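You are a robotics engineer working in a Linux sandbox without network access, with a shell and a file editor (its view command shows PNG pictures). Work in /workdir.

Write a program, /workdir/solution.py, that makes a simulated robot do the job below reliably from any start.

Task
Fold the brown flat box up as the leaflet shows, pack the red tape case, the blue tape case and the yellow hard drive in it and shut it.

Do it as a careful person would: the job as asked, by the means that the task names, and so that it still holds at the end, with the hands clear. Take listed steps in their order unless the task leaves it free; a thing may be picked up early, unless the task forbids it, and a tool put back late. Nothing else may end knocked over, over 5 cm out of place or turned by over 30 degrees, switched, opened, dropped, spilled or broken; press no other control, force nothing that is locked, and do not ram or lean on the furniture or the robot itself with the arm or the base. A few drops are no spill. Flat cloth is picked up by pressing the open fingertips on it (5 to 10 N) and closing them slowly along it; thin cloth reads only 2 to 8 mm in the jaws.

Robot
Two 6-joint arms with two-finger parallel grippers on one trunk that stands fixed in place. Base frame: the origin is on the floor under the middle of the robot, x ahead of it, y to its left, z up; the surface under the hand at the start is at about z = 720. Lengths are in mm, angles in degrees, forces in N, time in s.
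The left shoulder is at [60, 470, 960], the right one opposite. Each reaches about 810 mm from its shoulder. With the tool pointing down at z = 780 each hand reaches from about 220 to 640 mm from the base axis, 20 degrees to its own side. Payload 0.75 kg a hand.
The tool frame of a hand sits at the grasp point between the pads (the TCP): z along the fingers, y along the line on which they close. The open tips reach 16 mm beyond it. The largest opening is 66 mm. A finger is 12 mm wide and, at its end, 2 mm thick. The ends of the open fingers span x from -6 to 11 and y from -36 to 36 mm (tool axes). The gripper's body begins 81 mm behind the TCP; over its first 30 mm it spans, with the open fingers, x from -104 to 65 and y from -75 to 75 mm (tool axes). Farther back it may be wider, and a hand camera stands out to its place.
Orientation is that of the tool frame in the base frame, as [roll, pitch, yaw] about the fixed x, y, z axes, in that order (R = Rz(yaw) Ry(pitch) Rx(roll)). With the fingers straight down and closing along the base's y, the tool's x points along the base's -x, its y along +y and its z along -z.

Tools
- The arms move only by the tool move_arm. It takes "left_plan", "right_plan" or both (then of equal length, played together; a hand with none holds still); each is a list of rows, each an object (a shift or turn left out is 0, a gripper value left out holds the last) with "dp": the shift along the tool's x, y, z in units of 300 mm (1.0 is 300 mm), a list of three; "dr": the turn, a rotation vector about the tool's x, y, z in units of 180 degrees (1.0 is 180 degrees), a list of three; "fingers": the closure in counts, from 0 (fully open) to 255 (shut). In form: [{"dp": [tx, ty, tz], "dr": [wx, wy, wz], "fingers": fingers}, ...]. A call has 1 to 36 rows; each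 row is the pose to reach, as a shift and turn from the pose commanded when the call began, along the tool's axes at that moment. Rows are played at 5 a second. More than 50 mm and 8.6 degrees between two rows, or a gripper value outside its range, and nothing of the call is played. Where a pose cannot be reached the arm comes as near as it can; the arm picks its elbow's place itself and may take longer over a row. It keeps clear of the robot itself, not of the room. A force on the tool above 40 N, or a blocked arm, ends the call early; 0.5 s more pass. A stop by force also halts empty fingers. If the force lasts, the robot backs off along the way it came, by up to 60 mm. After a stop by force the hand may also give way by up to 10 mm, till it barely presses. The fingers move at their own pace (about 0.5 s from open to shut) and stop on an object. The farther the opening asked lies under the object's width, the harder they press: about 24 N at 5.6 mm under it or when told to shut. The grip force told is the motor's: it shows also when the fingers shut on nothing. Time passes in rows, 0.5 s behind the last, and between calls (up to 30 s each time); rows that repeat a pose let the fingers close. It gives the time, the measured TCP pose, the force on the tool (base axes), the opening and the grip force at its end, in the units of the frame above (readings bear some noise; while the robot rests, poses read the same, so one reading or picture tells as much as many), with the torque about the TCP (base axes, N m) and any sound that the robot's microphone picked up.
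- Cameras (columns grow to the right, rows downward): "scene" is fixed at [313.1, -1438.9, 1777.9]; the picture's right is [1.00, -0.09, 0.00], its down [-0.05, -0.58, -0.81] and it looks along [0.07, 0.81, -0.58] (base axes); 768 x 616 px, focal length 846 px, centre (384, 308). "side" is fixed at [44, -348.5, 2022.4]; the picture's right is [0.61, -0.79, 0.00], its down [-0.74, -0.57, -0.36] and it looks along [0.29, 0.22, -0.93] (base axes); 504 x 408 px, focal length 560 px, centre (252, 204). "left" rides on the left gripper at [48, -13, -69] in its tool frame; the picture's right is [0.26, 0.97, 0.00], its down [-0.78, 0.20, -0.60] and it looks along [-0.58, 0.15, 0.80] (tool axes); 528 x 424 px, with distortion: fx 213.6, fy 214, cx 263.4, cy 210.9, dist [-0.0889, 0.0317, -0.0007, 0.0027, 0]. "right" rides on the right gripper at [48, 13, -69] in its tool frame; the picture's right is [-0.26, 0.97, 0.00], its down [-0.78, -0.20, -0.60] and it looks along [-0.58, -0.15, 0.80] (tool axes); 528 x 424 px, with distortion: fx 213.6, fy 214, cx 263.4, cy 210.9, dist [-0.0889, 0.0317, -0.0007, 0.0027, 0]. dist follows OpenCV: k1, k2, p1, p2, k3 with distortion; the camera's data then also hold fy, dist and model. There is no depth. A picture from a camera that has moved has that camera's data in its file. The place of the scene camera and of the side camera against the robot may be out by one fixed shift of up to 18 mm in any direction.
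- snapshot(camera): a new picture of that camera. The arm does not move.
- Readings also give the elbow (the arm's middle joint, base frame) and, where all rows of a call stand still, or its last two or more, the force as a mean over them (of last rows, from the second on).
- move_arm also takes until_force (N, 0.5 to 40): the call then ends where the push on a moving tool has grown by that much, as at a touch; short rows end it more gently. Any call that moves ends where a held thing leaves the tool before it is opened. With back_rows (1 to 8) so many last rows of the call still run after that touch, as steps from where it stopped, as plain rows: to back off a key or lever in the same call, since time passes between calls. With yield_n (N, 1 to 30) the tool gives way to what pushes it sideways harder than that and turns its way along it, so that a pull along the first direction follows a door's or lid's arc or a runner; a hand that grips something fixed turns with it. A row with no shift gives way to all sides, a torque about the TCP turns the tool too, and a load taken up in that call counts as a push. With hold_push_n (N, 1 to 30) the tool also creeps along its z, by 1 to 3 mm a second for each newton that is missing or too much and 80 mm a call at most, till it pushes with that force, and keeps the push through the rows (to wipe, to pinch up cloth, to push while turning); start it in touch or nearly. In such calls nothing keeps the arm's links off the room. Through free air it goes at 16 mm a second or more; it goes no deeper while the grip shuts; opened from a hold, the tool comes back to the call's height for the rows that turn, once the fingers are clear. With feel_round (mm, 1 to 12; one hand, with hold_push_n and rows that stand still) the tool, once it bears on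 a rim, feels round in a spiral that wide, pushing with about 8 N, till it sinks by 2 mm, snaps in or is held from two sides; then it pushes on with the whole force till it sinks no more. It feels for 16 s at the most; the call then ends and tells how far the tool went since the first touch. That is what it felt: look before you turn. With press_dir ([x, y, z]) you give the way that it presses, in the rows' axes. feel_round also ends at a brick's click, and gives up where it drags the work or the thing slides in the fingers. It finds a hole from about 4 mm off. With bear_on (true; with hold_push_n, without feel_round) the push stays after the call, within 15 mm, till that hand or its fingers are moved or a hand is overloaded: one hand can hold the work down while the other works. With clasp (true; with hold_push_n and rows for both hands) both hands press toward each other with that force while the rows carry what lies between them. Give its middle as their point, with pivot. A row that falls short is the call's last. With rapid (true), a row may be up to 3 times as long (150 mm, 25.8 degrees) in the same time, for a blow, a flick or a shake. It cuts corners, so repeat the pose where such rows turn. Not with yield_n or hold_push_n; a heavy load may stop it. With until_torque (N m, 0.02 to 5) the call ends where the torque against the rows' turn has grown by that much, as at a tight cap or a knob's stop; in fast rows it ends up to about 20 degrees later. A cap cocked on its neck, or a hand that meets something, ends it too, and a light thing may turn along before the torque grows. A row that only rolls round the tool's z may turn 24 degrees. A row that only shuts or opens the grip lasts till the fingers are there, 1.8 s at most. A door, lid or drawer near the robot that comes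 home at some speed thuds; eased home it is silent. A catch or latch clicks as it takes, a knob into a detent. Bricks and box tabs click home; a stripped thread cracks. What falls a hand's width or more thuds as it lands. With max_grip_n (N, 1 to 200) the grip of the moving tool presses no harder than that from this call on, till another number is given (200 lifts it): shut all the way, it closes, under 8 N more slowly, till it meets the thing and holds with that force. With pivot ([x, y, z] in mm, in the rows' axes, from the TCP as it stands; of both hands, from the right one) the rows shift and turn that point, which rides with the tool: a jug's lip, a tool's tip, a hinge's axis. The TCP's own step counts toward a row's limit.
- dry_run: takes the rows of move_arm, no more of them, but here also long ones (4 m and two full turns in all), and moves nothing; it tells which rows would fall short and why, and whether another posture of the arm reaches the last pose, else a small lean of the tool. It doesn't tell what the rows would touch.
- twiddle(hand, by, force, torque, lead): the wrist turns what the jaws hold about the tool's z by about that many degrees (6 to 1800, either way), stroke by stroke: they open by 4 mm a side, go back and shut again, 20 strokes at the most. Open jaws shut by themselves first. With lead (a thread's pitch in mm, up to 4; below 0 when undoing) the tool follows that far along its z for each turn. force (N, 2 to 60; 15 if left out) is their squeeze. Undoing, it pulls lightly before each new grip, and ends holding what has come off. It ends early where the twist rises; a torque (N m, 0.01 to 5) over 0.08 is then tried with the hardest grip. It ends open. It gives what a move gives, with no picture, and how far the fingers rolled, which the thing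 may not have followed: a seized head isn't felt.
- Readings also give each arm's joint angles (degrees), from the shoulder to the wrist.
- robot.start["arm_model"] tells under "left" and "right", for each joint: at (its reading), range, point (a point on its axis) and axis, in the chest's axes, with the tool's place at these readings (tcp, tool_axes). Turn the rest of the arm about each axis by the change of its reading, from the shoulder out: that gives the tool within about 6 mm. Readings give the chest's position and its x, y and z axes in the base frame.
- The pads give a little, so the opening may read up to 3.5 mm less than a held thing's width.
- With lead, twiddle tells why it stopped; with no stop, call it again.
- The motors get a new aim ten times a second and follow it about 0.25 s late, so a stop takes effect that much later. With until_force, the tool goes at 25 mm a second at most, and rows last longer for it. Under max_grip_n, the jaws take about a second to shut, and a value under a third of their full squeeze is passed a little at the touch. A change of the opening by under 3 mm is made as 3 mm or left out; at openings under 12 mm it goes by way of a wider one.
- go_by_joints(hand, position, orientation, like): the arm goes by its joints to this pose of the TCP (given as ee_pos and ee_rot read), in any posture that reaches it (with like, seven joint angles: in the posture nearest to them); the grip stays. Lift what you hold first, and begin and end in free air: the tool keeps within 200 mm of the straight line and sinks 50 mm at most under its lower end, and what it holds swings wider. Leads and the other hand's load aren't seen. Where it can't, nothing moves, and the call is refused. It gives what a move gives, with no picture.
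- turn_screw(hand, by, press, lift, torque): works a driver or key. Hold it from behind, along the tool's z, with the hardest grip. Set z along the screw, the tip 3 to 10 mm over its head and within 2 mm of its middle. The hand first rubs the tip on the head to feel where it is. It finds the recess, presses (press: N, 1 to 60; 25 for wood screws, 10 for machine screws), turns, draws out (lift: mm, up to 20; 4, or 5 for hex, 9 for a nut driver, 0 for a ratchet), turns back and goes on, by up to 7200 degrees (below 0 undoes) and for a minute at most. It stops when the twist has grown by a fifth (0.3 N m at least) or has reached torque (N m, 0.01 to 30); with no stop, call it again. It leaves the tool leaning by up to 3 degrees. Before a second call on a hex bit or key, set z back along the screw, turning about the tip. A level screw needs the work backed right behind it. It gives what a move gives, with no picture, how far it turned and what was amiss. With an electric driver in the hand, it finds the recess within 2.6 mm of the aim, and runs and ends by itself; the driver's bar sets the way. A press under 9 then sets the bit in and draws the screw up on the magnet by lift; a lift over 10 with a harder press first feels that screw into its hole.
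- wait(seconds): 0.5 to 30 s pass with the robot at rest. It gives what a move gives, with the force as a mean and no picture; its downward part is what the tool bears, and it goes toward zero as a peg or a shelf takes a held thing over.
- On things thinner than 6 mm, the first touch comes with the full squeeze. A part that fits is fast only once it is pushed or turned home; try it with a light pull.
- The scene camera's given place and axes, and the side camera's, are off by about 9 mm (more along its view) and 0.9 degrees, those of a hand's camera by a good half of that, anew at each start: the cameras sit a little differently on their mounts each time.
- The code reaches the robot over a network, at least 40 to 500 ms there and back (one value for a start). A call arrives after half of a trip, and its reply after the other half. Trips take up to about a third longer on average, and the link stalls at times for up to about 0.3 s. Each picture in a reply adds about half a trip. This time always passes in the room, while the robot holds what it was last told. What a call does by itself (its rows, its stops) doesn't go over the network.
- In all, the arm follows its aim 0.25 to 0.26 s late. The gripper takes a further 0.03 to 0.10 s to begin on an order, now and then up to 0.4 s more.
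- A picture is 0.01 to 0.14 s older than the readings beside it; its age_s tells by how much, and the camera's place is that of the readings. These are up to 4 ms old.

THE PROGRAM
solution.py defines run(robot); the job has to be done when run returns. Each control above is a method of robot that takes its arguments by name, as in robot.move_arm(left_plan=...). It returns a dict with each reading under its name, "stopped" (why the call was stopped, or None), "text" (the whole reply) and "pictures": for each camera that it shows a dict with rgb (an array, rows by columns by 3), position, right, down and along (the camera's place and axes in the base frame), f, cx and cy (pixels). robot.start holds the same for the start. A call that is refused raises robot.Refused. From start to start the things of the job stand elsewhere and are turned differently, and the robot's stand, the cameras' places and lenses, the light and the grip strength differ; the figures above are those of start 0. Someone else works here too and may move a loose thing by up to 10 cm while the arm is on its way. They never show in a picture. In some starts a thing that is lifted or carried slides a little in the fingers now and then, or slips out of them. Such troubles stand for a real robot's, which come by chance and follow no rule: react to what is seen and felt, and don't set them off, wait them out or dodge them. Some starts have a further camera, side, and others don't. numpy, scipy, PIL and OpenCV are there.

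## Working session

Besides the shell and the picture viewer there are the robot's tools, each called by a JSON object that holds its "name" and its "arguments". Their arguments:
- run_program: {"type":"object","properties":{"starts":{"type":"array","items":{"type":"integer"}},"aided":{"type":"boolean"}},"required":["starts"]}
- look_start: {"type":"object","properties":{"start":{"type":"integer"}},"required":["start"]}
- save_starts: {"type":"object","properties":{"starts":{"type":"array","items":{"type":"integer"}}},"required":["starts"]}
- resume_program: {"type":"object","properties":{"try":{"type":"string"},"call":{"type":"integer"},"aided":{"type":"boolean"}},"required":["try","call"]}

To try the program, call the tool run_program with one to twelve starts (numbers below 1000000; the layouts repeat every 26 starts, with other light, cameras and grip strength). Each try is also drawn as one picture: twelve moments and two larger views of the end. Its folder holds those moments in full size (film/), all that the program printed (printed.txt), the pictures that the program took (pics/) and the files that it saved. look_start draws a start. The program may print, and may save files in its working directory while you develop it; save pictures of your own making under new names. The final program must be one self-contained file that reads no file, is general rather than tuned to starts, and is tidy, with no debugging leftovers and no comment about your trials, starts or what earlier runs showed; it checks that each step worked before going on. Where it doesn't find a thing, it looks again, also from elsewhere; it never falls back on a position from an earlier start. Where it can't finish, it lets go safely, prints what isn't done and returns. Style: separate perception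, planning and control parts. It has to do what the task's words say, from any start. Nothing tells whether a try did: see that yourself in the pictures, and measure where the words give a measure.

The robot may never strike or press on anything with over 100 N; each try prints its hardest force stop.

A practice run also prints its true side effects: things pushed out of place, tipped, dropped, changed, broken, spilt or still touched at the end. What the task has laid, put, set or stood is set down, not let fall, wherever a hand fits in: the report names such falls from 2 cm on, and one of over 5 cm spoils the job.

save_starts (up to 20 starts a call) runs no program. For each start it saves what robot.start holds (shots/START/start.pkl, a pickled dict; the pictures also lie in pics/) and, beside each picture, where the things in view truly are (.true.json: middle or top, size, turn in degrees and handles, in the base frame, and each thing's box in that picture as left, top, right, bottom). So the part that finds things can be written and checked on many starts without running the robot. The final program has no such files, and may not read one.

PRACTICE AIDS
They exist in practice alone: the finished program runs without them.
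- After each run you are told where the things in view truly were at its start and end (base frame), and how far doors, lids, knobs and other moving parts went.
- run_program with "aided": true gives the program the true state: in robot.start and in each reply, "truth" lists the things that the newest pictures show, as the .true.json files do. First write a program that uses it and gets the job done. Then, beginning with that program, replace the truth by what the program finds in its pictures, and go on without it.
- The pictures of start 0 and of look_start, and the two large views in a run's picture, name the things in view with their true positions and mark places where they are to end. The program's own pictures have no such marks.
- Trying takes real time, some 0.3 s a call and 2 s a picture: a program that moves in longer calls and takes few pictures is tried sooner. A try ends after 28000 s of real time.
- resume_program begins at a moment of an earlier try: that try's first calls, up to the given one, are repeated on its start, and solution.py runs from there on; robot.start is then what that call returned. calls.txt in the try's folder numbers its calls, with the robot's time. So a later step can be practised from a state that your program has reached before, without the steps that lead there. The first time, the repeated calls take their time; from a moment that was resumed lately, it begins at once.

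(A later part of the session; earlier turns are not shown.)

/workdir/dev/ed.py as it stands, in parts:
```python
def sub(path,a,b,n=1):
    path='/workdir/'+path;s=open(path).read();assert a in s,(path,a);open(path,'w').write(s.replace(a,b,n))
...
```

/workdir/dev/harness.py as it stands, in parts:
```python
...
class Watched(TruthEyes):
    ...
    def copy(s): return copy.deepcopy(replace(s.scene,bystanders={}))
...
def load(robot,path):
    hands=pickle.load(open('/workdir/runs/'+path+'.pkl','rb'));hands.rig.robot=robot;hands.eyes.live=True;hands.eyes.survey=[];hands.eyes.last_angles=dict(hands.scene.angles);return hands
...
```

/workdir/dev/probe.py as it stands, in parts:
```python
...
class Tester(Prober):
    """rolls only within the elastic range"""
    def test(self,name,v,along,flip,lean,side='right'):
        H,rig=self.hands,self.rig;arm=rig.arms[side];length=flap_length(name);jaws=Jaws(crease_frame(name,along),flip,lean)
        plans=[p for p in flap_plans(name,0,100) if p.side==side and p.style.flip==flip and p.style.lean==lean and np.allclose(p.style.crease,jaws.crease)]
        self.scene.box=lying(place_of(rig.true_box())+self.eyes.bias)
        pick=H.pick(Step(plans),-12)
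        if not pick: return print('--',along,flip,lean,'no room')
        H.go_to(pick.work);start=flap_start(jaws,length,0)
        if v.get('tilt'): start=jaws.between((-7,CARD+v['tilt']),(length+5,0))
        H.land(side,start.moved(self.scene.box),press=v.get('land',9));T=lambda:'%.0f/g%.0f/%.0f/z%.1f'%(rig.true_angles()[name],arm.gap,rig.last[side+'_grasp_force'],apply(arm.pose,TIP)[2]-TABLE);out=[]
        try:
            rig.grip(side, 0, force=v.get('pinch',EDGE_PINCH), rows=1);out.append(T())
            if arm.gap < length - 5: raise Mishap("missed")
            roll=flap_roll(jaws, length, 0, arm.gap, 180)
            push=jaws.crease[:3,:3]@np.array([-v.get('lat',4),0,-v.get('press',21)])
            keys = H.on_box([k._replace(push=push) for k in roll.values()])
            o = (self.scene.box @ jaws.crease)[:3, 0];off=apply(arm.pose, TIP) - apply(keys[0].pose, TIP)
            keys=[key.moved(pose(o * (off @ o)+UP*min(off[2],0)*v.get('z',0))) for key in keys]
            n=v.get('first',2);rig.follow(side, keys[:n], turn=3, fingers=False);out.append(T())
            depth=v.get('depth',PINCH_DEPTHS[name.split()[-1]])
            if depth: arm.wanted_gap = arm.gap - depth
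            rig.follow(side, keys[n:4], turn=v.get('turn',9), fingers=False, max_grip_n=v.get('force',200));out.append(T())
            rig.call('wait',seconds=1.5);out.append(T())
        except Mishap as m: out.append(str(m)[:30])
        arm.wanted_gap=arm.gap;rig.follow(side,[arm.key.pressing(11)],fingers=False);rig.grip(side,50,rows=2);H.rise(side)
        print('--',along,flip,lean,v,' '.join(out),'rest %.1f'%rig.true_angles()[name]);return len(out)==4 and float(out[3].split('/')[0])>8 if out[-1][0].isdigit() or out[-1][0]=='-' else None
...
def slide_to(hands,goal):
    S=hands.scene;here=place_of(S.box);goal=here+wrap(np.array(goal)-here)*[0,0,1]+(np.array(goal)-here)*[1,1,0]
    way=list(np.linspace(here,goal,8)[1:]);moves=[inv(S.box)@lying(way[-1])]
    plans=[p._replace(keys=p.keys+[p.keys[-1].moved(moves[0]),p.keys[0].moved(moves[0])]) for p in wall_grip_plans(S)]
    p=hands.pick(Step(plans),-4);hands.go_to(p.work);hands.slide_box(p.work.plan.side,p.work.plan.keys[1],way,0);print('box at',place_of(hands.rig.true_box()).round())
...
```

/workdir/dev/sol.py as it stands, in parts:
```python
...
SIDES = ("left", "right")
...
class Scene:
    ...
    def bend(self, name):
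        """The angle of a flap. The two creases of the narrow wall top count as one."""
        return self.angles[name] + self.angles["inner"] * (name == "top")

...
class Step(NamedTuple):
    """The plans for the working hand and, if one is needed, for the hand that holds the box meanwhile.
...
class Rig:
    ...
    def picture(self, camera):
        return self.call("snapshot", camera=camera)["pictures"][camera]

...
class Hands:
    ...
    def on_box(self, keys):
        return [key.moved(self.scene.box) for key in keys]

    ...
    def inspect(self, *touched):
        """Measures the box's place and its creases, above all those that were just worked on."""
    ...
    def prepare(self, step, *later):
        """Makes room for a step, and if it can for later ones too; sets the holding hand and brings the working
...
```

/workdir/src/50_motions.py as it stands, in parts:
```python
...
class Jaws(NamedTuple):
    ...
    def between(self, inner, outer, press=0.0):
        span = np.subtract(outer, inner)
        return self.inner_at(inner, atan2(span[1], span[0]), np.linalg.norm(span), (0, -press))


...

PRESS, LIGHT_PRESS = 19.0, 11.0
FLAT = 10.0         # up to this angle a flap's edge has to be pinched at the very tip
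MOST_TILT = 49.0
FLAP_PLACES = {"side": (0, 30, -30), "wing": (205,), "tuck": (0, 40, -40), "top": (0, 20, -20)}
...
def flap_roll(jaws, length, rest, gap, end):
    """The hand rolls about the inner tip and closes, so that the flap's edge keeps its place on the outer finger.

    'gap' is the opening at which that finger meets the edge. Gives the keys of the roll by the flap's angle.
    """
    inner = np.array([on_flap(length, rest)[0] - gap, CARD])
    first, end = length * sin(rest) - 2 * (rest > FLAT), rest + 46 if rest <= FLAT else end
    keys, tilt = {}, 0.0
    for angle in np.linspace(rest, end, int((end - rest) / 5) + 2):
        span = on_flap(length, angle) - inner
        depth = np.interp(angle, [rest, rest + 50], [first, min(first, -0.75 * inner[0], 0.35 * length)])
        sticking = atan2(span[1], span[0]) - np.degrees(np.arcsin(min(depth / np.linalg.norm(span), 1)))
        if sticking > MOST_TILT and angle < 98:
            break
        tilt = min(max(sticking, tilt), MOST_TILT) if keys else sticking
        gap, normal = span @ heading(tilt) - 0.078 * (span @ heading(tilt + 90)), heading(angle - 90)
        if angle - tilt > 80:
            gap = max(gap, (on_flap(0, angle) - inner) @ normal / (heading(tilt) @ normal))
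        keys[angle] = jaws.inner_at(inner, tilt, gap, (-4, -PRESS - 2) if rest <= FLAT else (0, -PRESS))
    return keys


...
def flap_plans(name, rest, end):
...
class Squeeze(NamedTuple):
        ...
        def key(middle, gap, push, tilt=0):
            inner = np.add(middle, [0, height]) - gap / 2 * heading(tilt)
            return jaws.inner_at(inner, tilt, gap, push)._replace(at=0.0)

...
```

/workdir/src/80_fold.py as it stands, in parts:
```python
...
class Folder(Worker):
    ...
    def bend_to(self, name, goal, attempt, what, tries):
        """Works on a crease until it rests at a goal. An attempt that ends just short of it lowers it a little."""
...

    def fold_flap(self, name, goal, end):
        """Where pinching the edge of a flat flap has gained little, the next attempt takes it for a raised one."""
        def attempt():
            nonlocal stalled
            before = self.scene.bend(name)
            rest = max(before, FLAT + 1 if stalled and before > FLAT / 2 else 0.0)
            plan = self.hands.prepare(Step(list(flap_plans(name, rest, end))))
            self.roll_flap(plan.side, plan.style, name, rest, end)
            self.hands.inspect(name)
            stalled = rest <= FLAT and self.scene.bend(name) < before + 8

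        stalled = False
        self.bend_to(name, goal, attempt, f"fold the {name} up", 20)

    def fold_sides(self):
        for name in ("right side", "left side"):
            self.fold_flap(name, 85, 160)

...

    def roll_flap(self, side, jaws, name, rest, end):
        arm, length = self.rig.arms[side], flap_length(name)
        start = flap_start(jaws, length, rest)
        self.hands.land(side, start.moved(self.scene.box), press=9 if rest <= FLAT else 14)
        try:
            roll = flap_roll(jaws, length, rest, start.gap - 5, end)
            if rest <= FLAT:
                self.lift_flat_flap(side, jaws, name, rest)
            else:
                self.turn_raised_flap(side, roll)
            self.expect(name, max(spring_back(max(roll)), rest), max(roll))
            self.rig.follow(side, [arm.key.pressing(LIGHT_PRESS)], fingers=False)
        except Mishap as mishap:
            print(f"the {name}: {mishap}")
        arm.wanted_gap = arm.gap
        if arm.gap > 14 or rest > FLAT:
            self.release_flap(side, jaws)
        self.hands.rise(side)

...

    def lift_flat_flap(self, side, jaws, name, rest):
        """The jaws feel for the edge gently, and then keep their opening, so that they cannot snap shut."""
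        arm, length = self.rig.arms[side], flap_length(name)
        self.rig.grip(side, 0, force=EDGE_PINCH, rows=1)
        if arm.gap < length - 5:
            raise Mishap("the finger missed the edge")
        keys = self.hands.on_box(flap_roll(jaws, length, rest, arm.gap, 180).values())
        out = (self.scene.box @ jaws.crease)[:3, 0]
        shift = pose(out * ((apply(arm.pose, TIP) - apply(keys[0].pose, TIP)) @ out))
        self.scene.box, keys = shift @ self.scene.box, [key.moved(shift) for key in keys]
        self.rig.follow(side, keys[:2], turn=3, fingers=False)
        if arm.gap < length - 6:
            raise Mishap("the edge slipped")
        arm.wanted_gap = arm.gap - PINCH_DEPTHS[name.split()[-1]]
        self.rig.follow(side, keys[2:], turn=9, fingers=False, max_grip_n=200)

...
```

{"name": "resume_program", "arguments": {"try": "076_start131", "call": 167, "aided": true}}

```text
start 131: the program ran to its end; ended at 373 s after 49 calls; force stops 0; side effects: none; picture: runs/080_start131/film.png
truly, at the start (base frame, mm): brown flat box middle [421.0, -96.0, 721.0], turned 174.0 degrees; red tape case middle [362.0, 358.0, 740.0], turned 25.0 degrees; brown flat box inside top [421.0, -98.0, 723.0], turned 174.0 degrees; blue tape case middle [398.0, 281.0, 740.0], turned 25.0 degrees; yellow hard drive middle [434.0, 204.0, 740.0], turned 25.0 degrees; small work board middle [398.0, 281.0, 726.0], turned 25.0 degrees; brown flat box right side middle [298.0, -84.0, 721.0], turned to 0.0 degrees (shut 90.0, open 0.0); brown flat box right back ear middle [289.0, -181.0, 721.0], turned to 0.0 degrees (shut 90.0, open 0.0); brown flat box back wall middle [411.0, -194.0, 721.0], turned to -0.0 degrees (shut 90.0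, open 0.0); brown flat box right front ear middle [309.0, 16.0, 721.0], turned to -0.0 degrees (shut 90.0, open 0.0); brown flat box front wall middle [431.0, 2.0, 721.0], turned to -0.0 degrees (shut 90.0, open 0.0); brown flat box wall top middle [433.0, 27.0, 721.0], turned to -0.0 degrees (shut 90.0, open 0.0); brown flat box inner wall middle [436.0, 51.0, 721.0], turned to 0.0 degrees (shut 90.0, open 0.0); brown flat box right lid wing middle [289.0, -278.0, 721.0], turned to 0.0 degrees (shut 90.0, open 0.0); brown flat box lid middle [402.0, -286.0, 721.0], turned to 0.0 degrees (shut 90.0, open 0.0); brown flat box left side middle [543.0, -108.0, 721.0], turned to 0.0 degrees (shut 90.0, open 0.0)
truly, at the end (base frame, mm): brown flat box middle [332.0, -84.0, 722.0], turned -162.0 degrees; red tape case middle [362.0, 358.0, 740.0], turned 25.0 degrees; brown flat box inside top [333.0, -85.0, 723.0], turned -162.0 degrees; blue tape case middle [398.0, 281.0, 740.0], turned 25.0 degrees; yellow hard drive middle [434.0, 204.0, 740.0], turned 25.0 degrees; brown flat box lid flap middle [420.0, -349.0, 722.0], turned to 0.1 degrees (shut 90.0, open 0.0); red synthesiser plug middle [441.0, -414.0, 727.0], turned -90.0 degrees; brown flat box lid middle [392.0, -265.0, 721.0], turned to 0.0 degrees (shut 90.0, open 0.0); red synthesiser plug middle [441.0, -456.0, 727.0], turned -90.0 degrees; brown flat box right lid wing middle [285.0, -303.0, 722.0], turned to 0.2 degrees (shut 90.0, open 0.0); blue synthesiser plug middle [441.0, -498.0, 727.0], turned -90.0 degrees; brown flat box left lid wing middle [501.0, -232.0, 722.0], turned to 0.2 degrees (shut 90.0, open 0.0); brown flat box back wall middle [363.0, -177.0, 722.0], turned to -0.0 degrees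 (shut 90.0, open 0.0); blue synthesiser plug middle [441.0, -540.0, 727.0], turned -90.0 degrees; brown flat box right back ear middle [251.0, -207.0, 744.0], turned to -39.7 degrees (shut 90.0, open 0.0); red synthesiser lead middle [580.0, -435.0, 723.0]
truly, parts that move: brown flat box right side turns from 90 (shut) to 0 (open) degrees: 0 at the start, 0 to 158.5 on the way, 93.4 at the end; brown flat box right back ear turns from 90 (shut) to 0 (open) degrees: 0 at the start, -71.5 to 0.1 on the way, -39.7 at the end; brown flat box back wall turns from 90 (shut) to 0 (open) degrees: -0 at the start, -0.1 to 0.2 on the way, -0 at the end; brown flat box right front ear turns from 90 (shut) to 0 (open) degrees: -0 at the start, -71.6 to -0 on the way, -39.6 at the end; brown flat box front wall turns from 90 (shut) to 0 (open) degrees: -0 at the start, -0 to 0.4 on the way, 0.2 at the end; brown flat box wall top turns from 90 (shut) to 0 (open) degrees: -0 at the start, -0 to -0 on the way, -0 at the end; brown flat box inner wall turns from 90 (shut) to 0 (open) degrees: 0 at the start, 0 to 0 on the way, -0 at the end; brown flat box right lid wing turns from 90 (shut) to 0 (open) degrees: 0 at the start, 0 to 0.2 on the way, 0.2 at the end
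```

```bash
cd /workdir; d=$(ls -d runs/* | tail -1); echo $d; grep -v '^ *$' $d/printed.txt | cut -c1-140
```

```text
runs/080_start131
180 t301   
box at [ 332.  -89. -161.]
saved p0 at call 180 t 301.1
-- -40 -1 0 {} 0/g39/9/z0.3 4/g38/9/z1.4 13/g34/7/z4.5 13/g34/7/z4.5 rest 0.5
-- 0 -1 0 {} 1/g39/8/z0.4 5/g37/9/z1.7 13/g34/8/z4.4 13/g34/8/z4.6 rest 0.2
-- 40 -1 0 {} 0/g41/9/z0.3 5/g40/9/z2.0 13/g37/8/z4.6 13/g37/8/z4.7 rest 0.1
-- 40 1 0 no room
-- 0 1 0 no room
```

```bash
cd /workdir; sed -i "s|T=lambda:'%.0f/g%.0f/%.0f/z%.1f'%(rig.true_angles()\[name\],arm.gap,rig.last\[side+'_grasp_force'\],apply(arm.pose,TIP)\[2\]-TABLE)|T=lambda:'%.1f/g%.0f/%.0f/F%.0f'%(rig.true_angles()[name],arm.gap,rig.last[side+'_grasp_force'],arm.force[2])|; s|keys\[n:4\]|keys[n:v.get('last',4)]|" dev/probe.py
cat > solution.py <<'E'
import sys
sys.path.insert(0,'/workdir/dev')
from probe import *
@guard
def run(robot):
    hands=load(robot,'076_start131/s1');hands.rig.verbose=0;P=Tester(hands)
    slide_to(hands,[334,-94,199])
    for v in [{'press':16},{'press':12},{'press':12,'lat':8},{'press':12,'lat':0},{'press':12,'depth':3},{'press':12,'depth':9},{'press':12,'first':1},{'press':12,'tilt':1.5},{'press':12,'pinch':7},{'press':27,'lat':7},{'press':27}]: P.test('tuck',v,-40,-1,0)
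E
```

```text
(no output)
```

{"name": "resume_program", "arguments": {"try": "076_start131", "call": 167, "aided": true}}

```text
start 131: the program ran to its end; ended at 546 s after 136 calls; force stops 0; side effects: none; picture: runs/081_start131/film.png
truly, at the start (base frame, mm): brown flat box middle [421.0, -96.0, 721.0], turned 174.0 degrees; red tape case middle [362.0, 358.0, 740.0], turned 25.0 degrees; brown flat box inside top [421.0, -98.0, 723.0], turned 174.0 degrees; blue tape case middle [398.0, 281.0, 740.0], turned 25.0 degrees; yellow hard drive middle [434.0, 204.0, 740.0], turned 25.0 degrees; small work board middle [398.0, 281.0, 726.0], turned 25.0 degrees; brown flat box right side middle [298.0, -84.0, 721.0], turned to 0.0 degrees (shut 90.0, open 0.0); brown flat box right back ear middle [289.0, -181.0, 721.0], turned to 0.0 degrees (shut 90.0, open 0.0); brown flat box back wall middle [411.0, -194.0, 721.0], turned to -0.0 degrees (shut 90.0, open 0.0); brown flat box right front ear middle [309.0, 16.0, 721.0], turned to -0.0 degrees (shut 90.0, open 0.0); brown flat box front wall middle [431.0, 2.0, 721.0], turned to -0.0 degrees (shut 90.0, open 0.0); brown flat box wall top middle [433.0, 27.0, 721.0], turned to -0.0 degrees (shut 90.0, open 0.0); brown flat box inner wall middle [436.0, 51.0, 721.0], turned to 0.0 degrees (shut 90.0, open 0.0); brown flat box right lid wing middle [289.0, -278.0, 721.0], turned to 0.0 degrees (shut 90.0, open 0.0); brown flat box lid middle [402.0, -286.0, 721.0], turned to 0.0 degrees (shut 90.0, open 0.0); brown flat box left side middle [543.0, -108.0, 721.0], turned to 0.0 degrees (shut 90.0, open 0.0)
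truly, at the end (base frame, mm): brown flat box middle [324.0, -60.0, 722.0], turned -162.0 degrees; red tape case middle [362.0, 358.0, 740.0], turned 25.0 degrees; brown flat box inside top [325.0, -61.0, 723.0], turned -162.0 degrees; blue tape case middle [398.0, 281.0, 740.0], turned 25.0 degrees; yellow hard drive middle [434.0, 204.0, 740.0], turned 25.0 degrees; brown flat box lid flap middle [412.0, -325.0, 722.0], turned to 0.4 degrees (shut 90.0, open 0.0); brown flat box lid middle [384.0, -241.0, 721.0], turned to 0.1 degrees (shut 90.0, open 0.0); red synthesiser plug middle [441.0, -414.0, 727.0], turned -90.0 degrees; brown flat box left lid wing middle [492.0, -208.0, 722.0], turned to 0.4 degrees (shut 90.0, open 0.0); red synthesiser plug middle [441.0, -456.0, 727.0], turned -90.0 degrees; brown flat box right lid wing middle [277.0, -279.0, 722.0], turned to 0.5 degrees (shut 90.0, open 0.0); red synthesiser lead middle [580.0, -435.0, 723.0]; brown flat box back wall middle [355.0, -153.0, 722.0], turned to -0.1 degrees (shut 90.0, open 0.0); blue synthesiser plug middle [441.0, -498.0, 727.0], turned -90.0 degrees; brown flat box left back ear middle [465.0, -109.0, 743.0], turned to -43.4 degrees (shut 90.0, open 0.0); blue synthesiser plug middle [441.0, -540.0, 727.0], turned -90.0 degrees
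truly, parts that move: brown flat box right side turns from 90 (shut) to 0 (open) degrees: 0 at the start, 0 to 93.4 on the way, 93.4 at the end; brown flat box right back ear turns from 90 (shut) to 0 (open) degrees: 0 at the start, -39.8 to 0 on the way, -39.8 at the end; brown flat box back wall turns from 90 (shut) to 0 (open) degrees: -0 at the start, -0.1 to 0.2 on the way, -0.1 at the end; brown flat box right front ear turns from 90 (shut) to 0 (open) degrees: -0 at the start, -39.6 to -0 on the way, -39.6 at the end; brown flat box front wall turns from 90 (shut) to 0 (open) degrees: -0 at the start, -0 to 0.3 on the way, 0.2 at the end; brown flat box wall top turns from 90 (shut) to 0 (open) degrees: -0 at the start, -0 to -0 on the way, -0 at the end; brown flat box inner wall turns from 90 (shut) to 0 (open) degrees: 0 at the start, 0 to 0 on the way, -0 at the end; brown flat box right lid wing turns from 90 (shut) to 0 (open) degrees: 0 at the start, 0 to 0.5 on the way, 0.5 at the end
```

```bash
cd /workdir; d=$(ls -d runs/* | tail -1); echo $d; grep -v '^ *$' $d/printed.txt | cut -c1-140
```

```text
runs/081_start131
180 t300   
box at [ 332.  -89. -161.]
-- -40 -1 0 {'press': 16} 0.2/g39/9/F12 4.3/g36/8/F12 0.1/g30/0/F7 0.1/g30/0/F8 rest 0.1
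-- -40 -1 0 {'press': 12} 0.1/g40/9/F18 4.5/g40/9/F7 0.0/g34/0/F5 0.0/g34/0/F4 rest 0.1
-- -40 -1 0 {'press': 12, 'lat': 8} 0.2/g39/8/F17 4.3/g37/8/F7 0.0/g31/0/F4 0.0/g31/0/F4 rest 0.4
-- -40 -1 0 {'press': 12, 'lat': 0} 0.4/g41/8/F14 4.4/g41/8/F8 0.1/g36/0/F4 0.1/g36/0/F5 rest 0.1
-- -40 -1 0 {'press': 12, 'depth': 3} 0.2/g41/9/F16 4.6/g40/9/F10 0.5/g36/0/F9 0.5/g36/0/F8 rest 0.5
-- -40 -1 0 {'press': 12, 'depth': 9} 0.8/g38/8/F11 4.7/g37/9/F7 0.1/g28/0/F8 0.1/g28/0/F8 rest 0.3
-- -40 -1 0 {'press': 12, 'first': 1} 0.4/g40/9/F15 0.2/g35/8/F14 0.2/g29/0/F9 0.2/g29/0/F9 rest 0.3
-- -40 -1 0 {'press': 12, 'tilt': 1.5} 0.1/g27/8/F13 missed rest 0.2
-- -40 -1 0 {'press': 12, 'pinch': 7} 0.2/g41/6/F17 4.3/g41/5/F9 0.1/g35/0/F14 0.1/g35/0/F14 rest 0.1
-- -40 -1 0 {'press': 27, 'lat': 7} 0.1/g41/8/F15 4.6/g40/8/F21 14.0/g40/16/F25 14.2/g39/16/F27 rest 0.4
-- -40 -1 0 {'press': 27} 0.3/g41/8/F12 4.2/g41/8/F21 14.0/g40/14/F24 14.1/g40/14/F24 rest 0.4
```

```bash
cd /workdir/dev; cat > /tmp/e1.py <<'E'
from ed import *
sub('src/50_motions.py','PRESS, LIGHT_PRESS = 19.0, 11.0\n','''PRESS, LIGHT_PRESS = 19.0, 11.0
FLAT_PUSH = (-4.0, -25.0)   # only friction lifts a flat flap, and the inner tip slides unless it is pressed down hard
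''')
sub('src/50_motions.py','(-4, -PRESS - 2) if rest <= FLAT','FLAT_PUSH if rest <= FLAT')
between('src/80_fold.py','    def fold_flap','    def fold_sides','''    def fold_flap(self, name, goal, end):
        """Where pinching the edge of a flat flap has gained little, the next attempts press harder. If it has come
        up at all, the next one takes it for a raised flap."""
        def attempt():
            nonlocal stalled, effort
            before = self.scene.bend(name)
            rest = max(before, FLAT + 1 if stalled and before > FLAT / 2 else 0.0)
            plan = self.hands.prepare(Step(list(flap_plans(name, rest, end))))
            self.roll_flap(plan.side, plan.style, name, rest, end, effort)
            self.hands.inspect(name)
            stalled = rest <= FLAT and self.scene.bend(name) < before + 8
            effort = min(effort + 0.1 * stalled, 1.2)

        stalled, effort = False, 1.0
        self.bend_to(name, goal, attempt, f"fold the {name} up", 20)

''')
sub('src/80_fold.py','def roll_flap(self, side, jaws, name, rest, end):','def roll_flap(self, side, jaws, name, rest, end, effort):')
sub('src/80_fold.py','self.lift_flat_flap(side, jaws, name, rest)','self.lift_flat_flap(side, jaws, name, rest, effort)')
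sub('src/80_fold.py','def lift_flat_flap(self, side, jaws, name, rest):','def lift_flat_flap(self, side, jaws, name, rest, effort):')
sub('src/80_fold.py','''        keys = self.hands.on_box(flap_roll(jaws, length, rest, arm.gap, 180).values())
''','''        roll = flap_roll(jaws, length, rest, arm.gap, 180).values()
        keys = self.hands.on_box([key._replace(push=key.push * effort) for key in roll])
''')
E
PYTHONPATH=.:$PYTHONPATH python3 /tmp/e1.py; python3 build.py; grep -n "class ItemShape" -A95 ../src/42_shapes.py; cat data.py | head -40
```

```text
219:class ItemShape:
220-    """An item in pictures. Its numbers are its place, the height of its underside, and two tilts."""
221-
222-    def __init__(self, name, panels):
223-        self.colour, self.size, self.panels = name.split()[0], np.array(ITEM_SIZES[name]), panels
224-        self.top = grid(np.linspace(-0.45, 0.45, 9), np.linspace(-0.45, 0.45, 7), [1]) * self.size
225-        self.looks = {}
226-
227-    @staticmethod
228-    def poses(x):
229-        return (lying(x[:3], x[3]) @ pose(R=ry(x[4]) @ rx(x[5])))[None]
230-
231-    def look(self, view):
232-        """Two maps of the item's top, which is not as dark as its sides: its colour with all that this encloses, and
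233-        that together with any white, which may be its label."""
234-        if (key := id(view.tint)) not in self.looks:
235-            colour, light = view.colours[self.colour], view.channels[2 * (self.colour == "blue")]
236-            level = np.percentile(light[colour > 0.8], 60) if (colour > 0.8).sum() > 30 else 100
237-            bright = ramp(light / level, 0.3, 0.9)
238-            outlines = cv2.findContours((colour > 0.5).astype("u1"), cv2.RETR_EXTERNAL, cv2.CHAIN_APPROX_SIMPLE)[0]
239-            enclosed = cv2.erode(cv2.drawContours(np.zeros_like(colour), outlines, -1, 1, cv2.FILLED), np.ones((3, 3)))
240-            holes = enclosed * cv2.dilate(enclosed * (colour < 0.5), np.ones((5, 5)))
241-            whole = cv2.morphologyEx(np.minimum(colour + view.white, 1), cv2.MORPH_CLOSE, np.ones((5, 5)))
242-            self.looks[key] = [np.maximum(part * bright, holes) for part in (colour, whole)]
243-        return self.looks[key]
244-
245-    def edges(self, poses, view):
246-        points, ways = (np.pad(part, ((0, 0), (0, 1))) for part in along_outline(rectangle(*self.size[:2]), 4))
247-        points = points + UP * self.size[2]
248-        there = apply(poses[0], points)
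249-        hidden = behind_card(self.panels, view.camera[:3, 3], there)
250-        chosen = (view.sample(view.known, view.project(there)) > 0.9) & ~hidden
251-        return Edges(np.zeros(chosen.sum(), int), np.stack([points, points + 3 * ways, points], 1)[chosen])
252-
253-    def strength(self, view, pixels, normals, rims, offsets):
254-        coloured, whole = (view.slopes(part, pixels, normals, offsets)[0] for part in self.look(view))
255-        return np.maximum(0.7 * coloured, whole) / 0.45
256-
257-    def probes(self, views, margin):
258-        probes = []
259-        for view in views:
260-            colour, (coloured, whole) = view.colours[self.colour], self.look(view)
261-            face = np.max([colour, coloured, 0.3 * view.white], 0) - 0.6 * view.lit * (1 - whole)
262-            probes += plate_probes(view, rectangle(*self.size[:2]), pose(UP * 22), margin, face, -colour)
263-        return probes
264-
265-    def find(self, views, guesses, middle, spans):
266-        """The best fit from some guessed places and from a search round a middle."""
267-        def best_from(places):
268-            spread = np.array([10, 10, 8, 8, 3, 3])
269-            fits = [fit(self, views, np.array([*place, TABLE + 7, 0, 0]), spread, (9, 5, 3, 2)) for place in places]
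270-            return max(fits, key=lambda found: found.merit)
271-
272-        rough = [search(self.probes(views, 7), [*middle, yaw], (*spans, 40), (10, 10, 20))[0] for yaw in (0, 90)]
273-        fine = [search(self.probes(views, 3), place, (12, 12, 20), (3, 3, 4))[0] for place in rough]
274-        found = best_from(guesses + fine)
275-        if found.found < 0.85 * found.sought:
276-            steps = [(0, 0, 0)] + [(*heading(found.x[2] + turn) * 15, 0) for turn in range(0, 360, 90)]
277-            found = best_from(found.x[:3] + np.array(steps))
278-        return found
279-
280-    def levelled(self, views, found, support):
281-        """The fit of an item that lies level on a support at this height, unless the views speak against that."""
282-        spread = np.array([10, 10, 8, 0.3, 0.2, 0.2])
283-        level = fit(self, views, np.array([*found.x[:3], support, 0, 0]), spread, (9, 5, 3, 2))
284-        return level if level.merit > found.merit - 0.25 * found.sought else found
285-
286-    def shown(self, views, found):
287-        top = apply(self.poses(found.x)[0], self.top)
288-        colour = max(view.sample(view.colours[self.colour], view.project(top)).mean() for view in views)
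289-        return found.found > max(25, 0.55 * found.sought) and colour > 0.15
290-
291-
292-LEAFLET = (420.0, 297.0)
293-LEAFLET_LAY = pose(R=rx(60)) @ pose([0, LEAFLET[1] / 2, 0])     # it leans back from its lower edge, toward +y
294-
295-
296-def find_leaflet(make_views, near):
297-    """The block of the bright leaflet that stands on the table; None if no view shows it."""
298-    def probes(margin):
299-        for view in make_views():
300-            bright = view.light * (1 - 0.5 * view.card) / 255 - 0.3
301-            yield from plate_probes(view, rectangle(*LEAFLET), LEAFLET_LAY, margin, bright, -np.maximum(bright, 0))
302-
303-    place, _ = search(probes(25), [near[0] + 150, near[1], -90], (260, 400, 100), (20, 20, 10))
304-    place, _ = search(probes(10), place, (24, 24, 10), (6, 6, 2))
305-    place, total = search(probes(4), place, (6, 6, 2), (2, 2, 0.7))
306-    half = np.array([LEAFLET[0] / 2 + 4, LEAFLET[1] / 2 + 4, 20])
307-    return Block(lying(place) @ LEAFLET_LAY @ pose([0, 0, 3 - half[2]]), half) if total > 4 else None
308-
309-
310-def find_edge(views):
311-    """The x of the table's near edge: the last straight step in colour that the views agree on."""
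312-    xs, ys, steps = np.arange(180.0, 300, 3), np.arange(-540, 260, 8), []
313-    for view in views:
314-        pixels = view.project(grid(xs, ys, [TABLE]).reshape(len(xs), len(ys), 3))
from pv import *
import glob,multiprocessing as mp,os
def records(run):
    H=pickle.load(open(f'/workdir/runs/{run}/s0.pkl','rb'));E=H.eyes;E.__class__=Eyes;E.survey=[];R=[]
    for f in sorted(glob.glob(f'/workdir/runs/{run}/*_shots.pkl')): R+=pickle.load(open(f,'rb'))
    R.sort(key=lambda r:r['call']);return E,R
def shots_of(r,drop=()): return [s._replace(picture={**s.picture,'rgb':cv2.imdecode(s.picture['rgb'],1)}) for s in r['shots'] if s.name not in drop]
def truth_x(r): return np.array([*place_of(r['box']),*(r['angles'].get(n,0) for n in CREASES)])
def draw(shot,view,x,col=(0,255,255),im=None,z=1,shape=None):
    if im is None: im=cv2.resize(rgb_of(shot,view),None,fx=z,fy=z)
    shape=shape or BoxShape();P=shape.poses(x);dots(im,shape.edges(P,view).drawn(view,P)[0],col,z);return im
RUNS=['057_start5']+['058_start%d'%n for n in (0,1,9,13,14,22)]+['059_start%d'%n for n in (1,5,6,7)]
COL={'left':(255,60,60),'right':(255,0,255),'scene':(60,120,255),'side':(0,200,0),'sum':(255,255,255)}
def curve(A,curves,mark,title,size=(220,130),span=None):
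    im=np.zeros((size[1],size[0],3),'u1');X=lambda a:(np.asarray(a)-A[0])/(A[-1]-A[0])*(size[0]-8)+4
    cs={k:c-np.median(c) for k,c in curves.items()};hi=max(c.max() for c in cs.values())+1e-6;lo=max(min(c.min() for c in cs.values()),-hi*.6)
    cv2.line(im,(int(X(mark)),0),(int(X(mark)),size[1]),(120,120,0))
    for k,c in cs.items(): cv2.polylines(im,[np.c_[X(A),np.clip(size[1]-4-(c-lo)/(hi-lo)*(size[1]-22),0,size[1]-1)].astype('i4')],False,COL[k],1,cv2.LINE_AA)
    cv2.putText(im,'%s %.0f'%(title,hi),(3,12),0,.4,(255,255,0));im[:,-1]=60;im[-1]=60;return im
```

```bash
cd /workdir/dev; cat > /tmp/v1.py <<'E'
from harness import *
R=pickle.load(open('/workdir/runs/076_start138/s7_shots.pkl','rb'))
ims=[]
for r in R:
    if r['kind']=='item' and r['call'] in (751,763,767,771,787,807):
        for s in r['shots']:
            if s.name in SIDES or r['call']==767:
                im=cv2.imdecode(s.picture['rgb'],1)[...,::-1].copy();im=cv2.resize(im,(528,424));cv2.putText(im,'%d %s'%(r['call'],s.name),(5,20),0,0.7,(0,255,0),2);ims.append(im)
print(len(ims));ims+=[ims[0]*0]*9
cv2.imwrite('/tmp/m1.png',np.vstack([np.hstack(ims[i:i+3]) for i in range(0,9,3)]))
E
PYTHONPATH=.:$PYTHONPATH python3 /tmp/v1.py
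```

```text
8
```

View /tmp/m1.png

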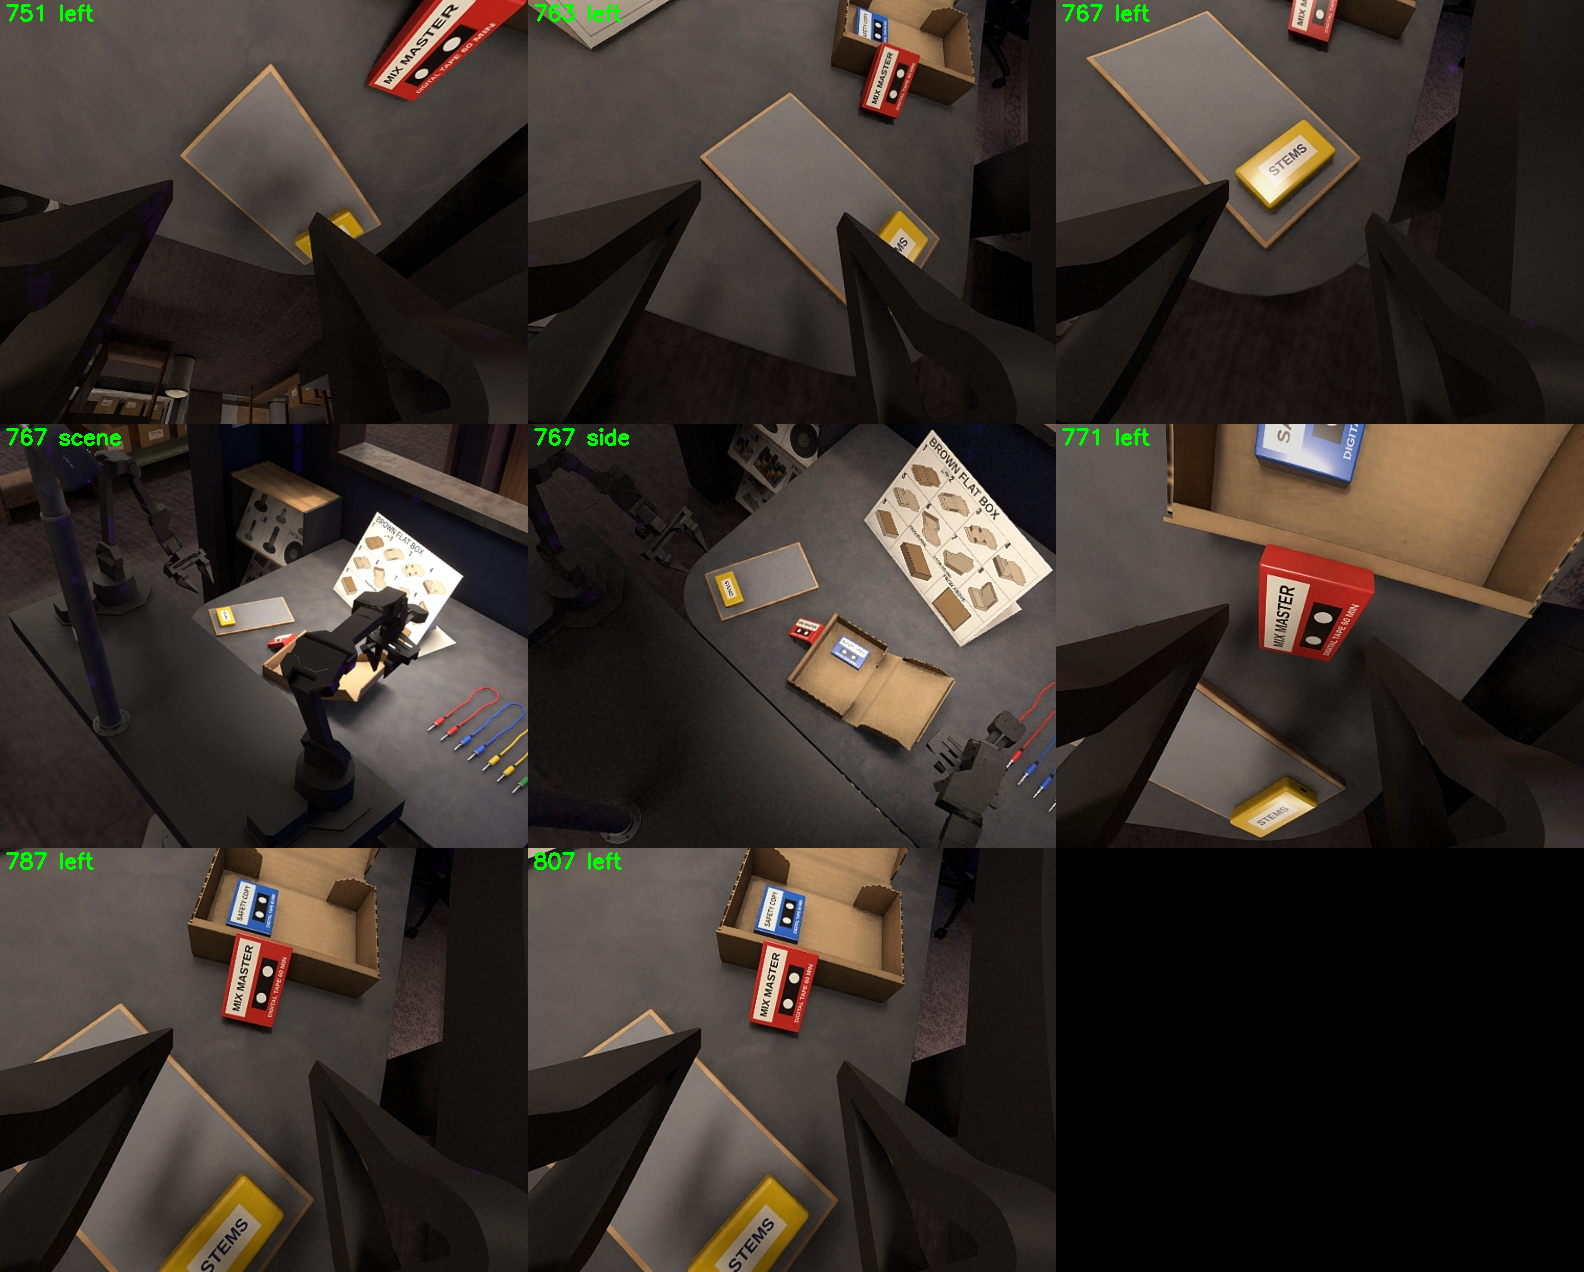

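```bash
cd /workdir; ls; wc -l src/*.py
```

```text
dev
pics
runs
shots
solution.py
src
start0
versions
viz
    32 src/00_head.py
   141 src/10_geometry.py
   150 src/20_arms.py
   175 src/30_box.py
   184 src/40_views.py
   346 src/42_shapes.py
   237 src/45_eyes.py
   494 src/50_motions.py
   336 src/55_choice.py
   229 src/60_control.py
   325 src/70_hands.py
   375 src/80_fold.py
   110 src/85_pack.py
    22 src/90_run.py
  3156 total
```

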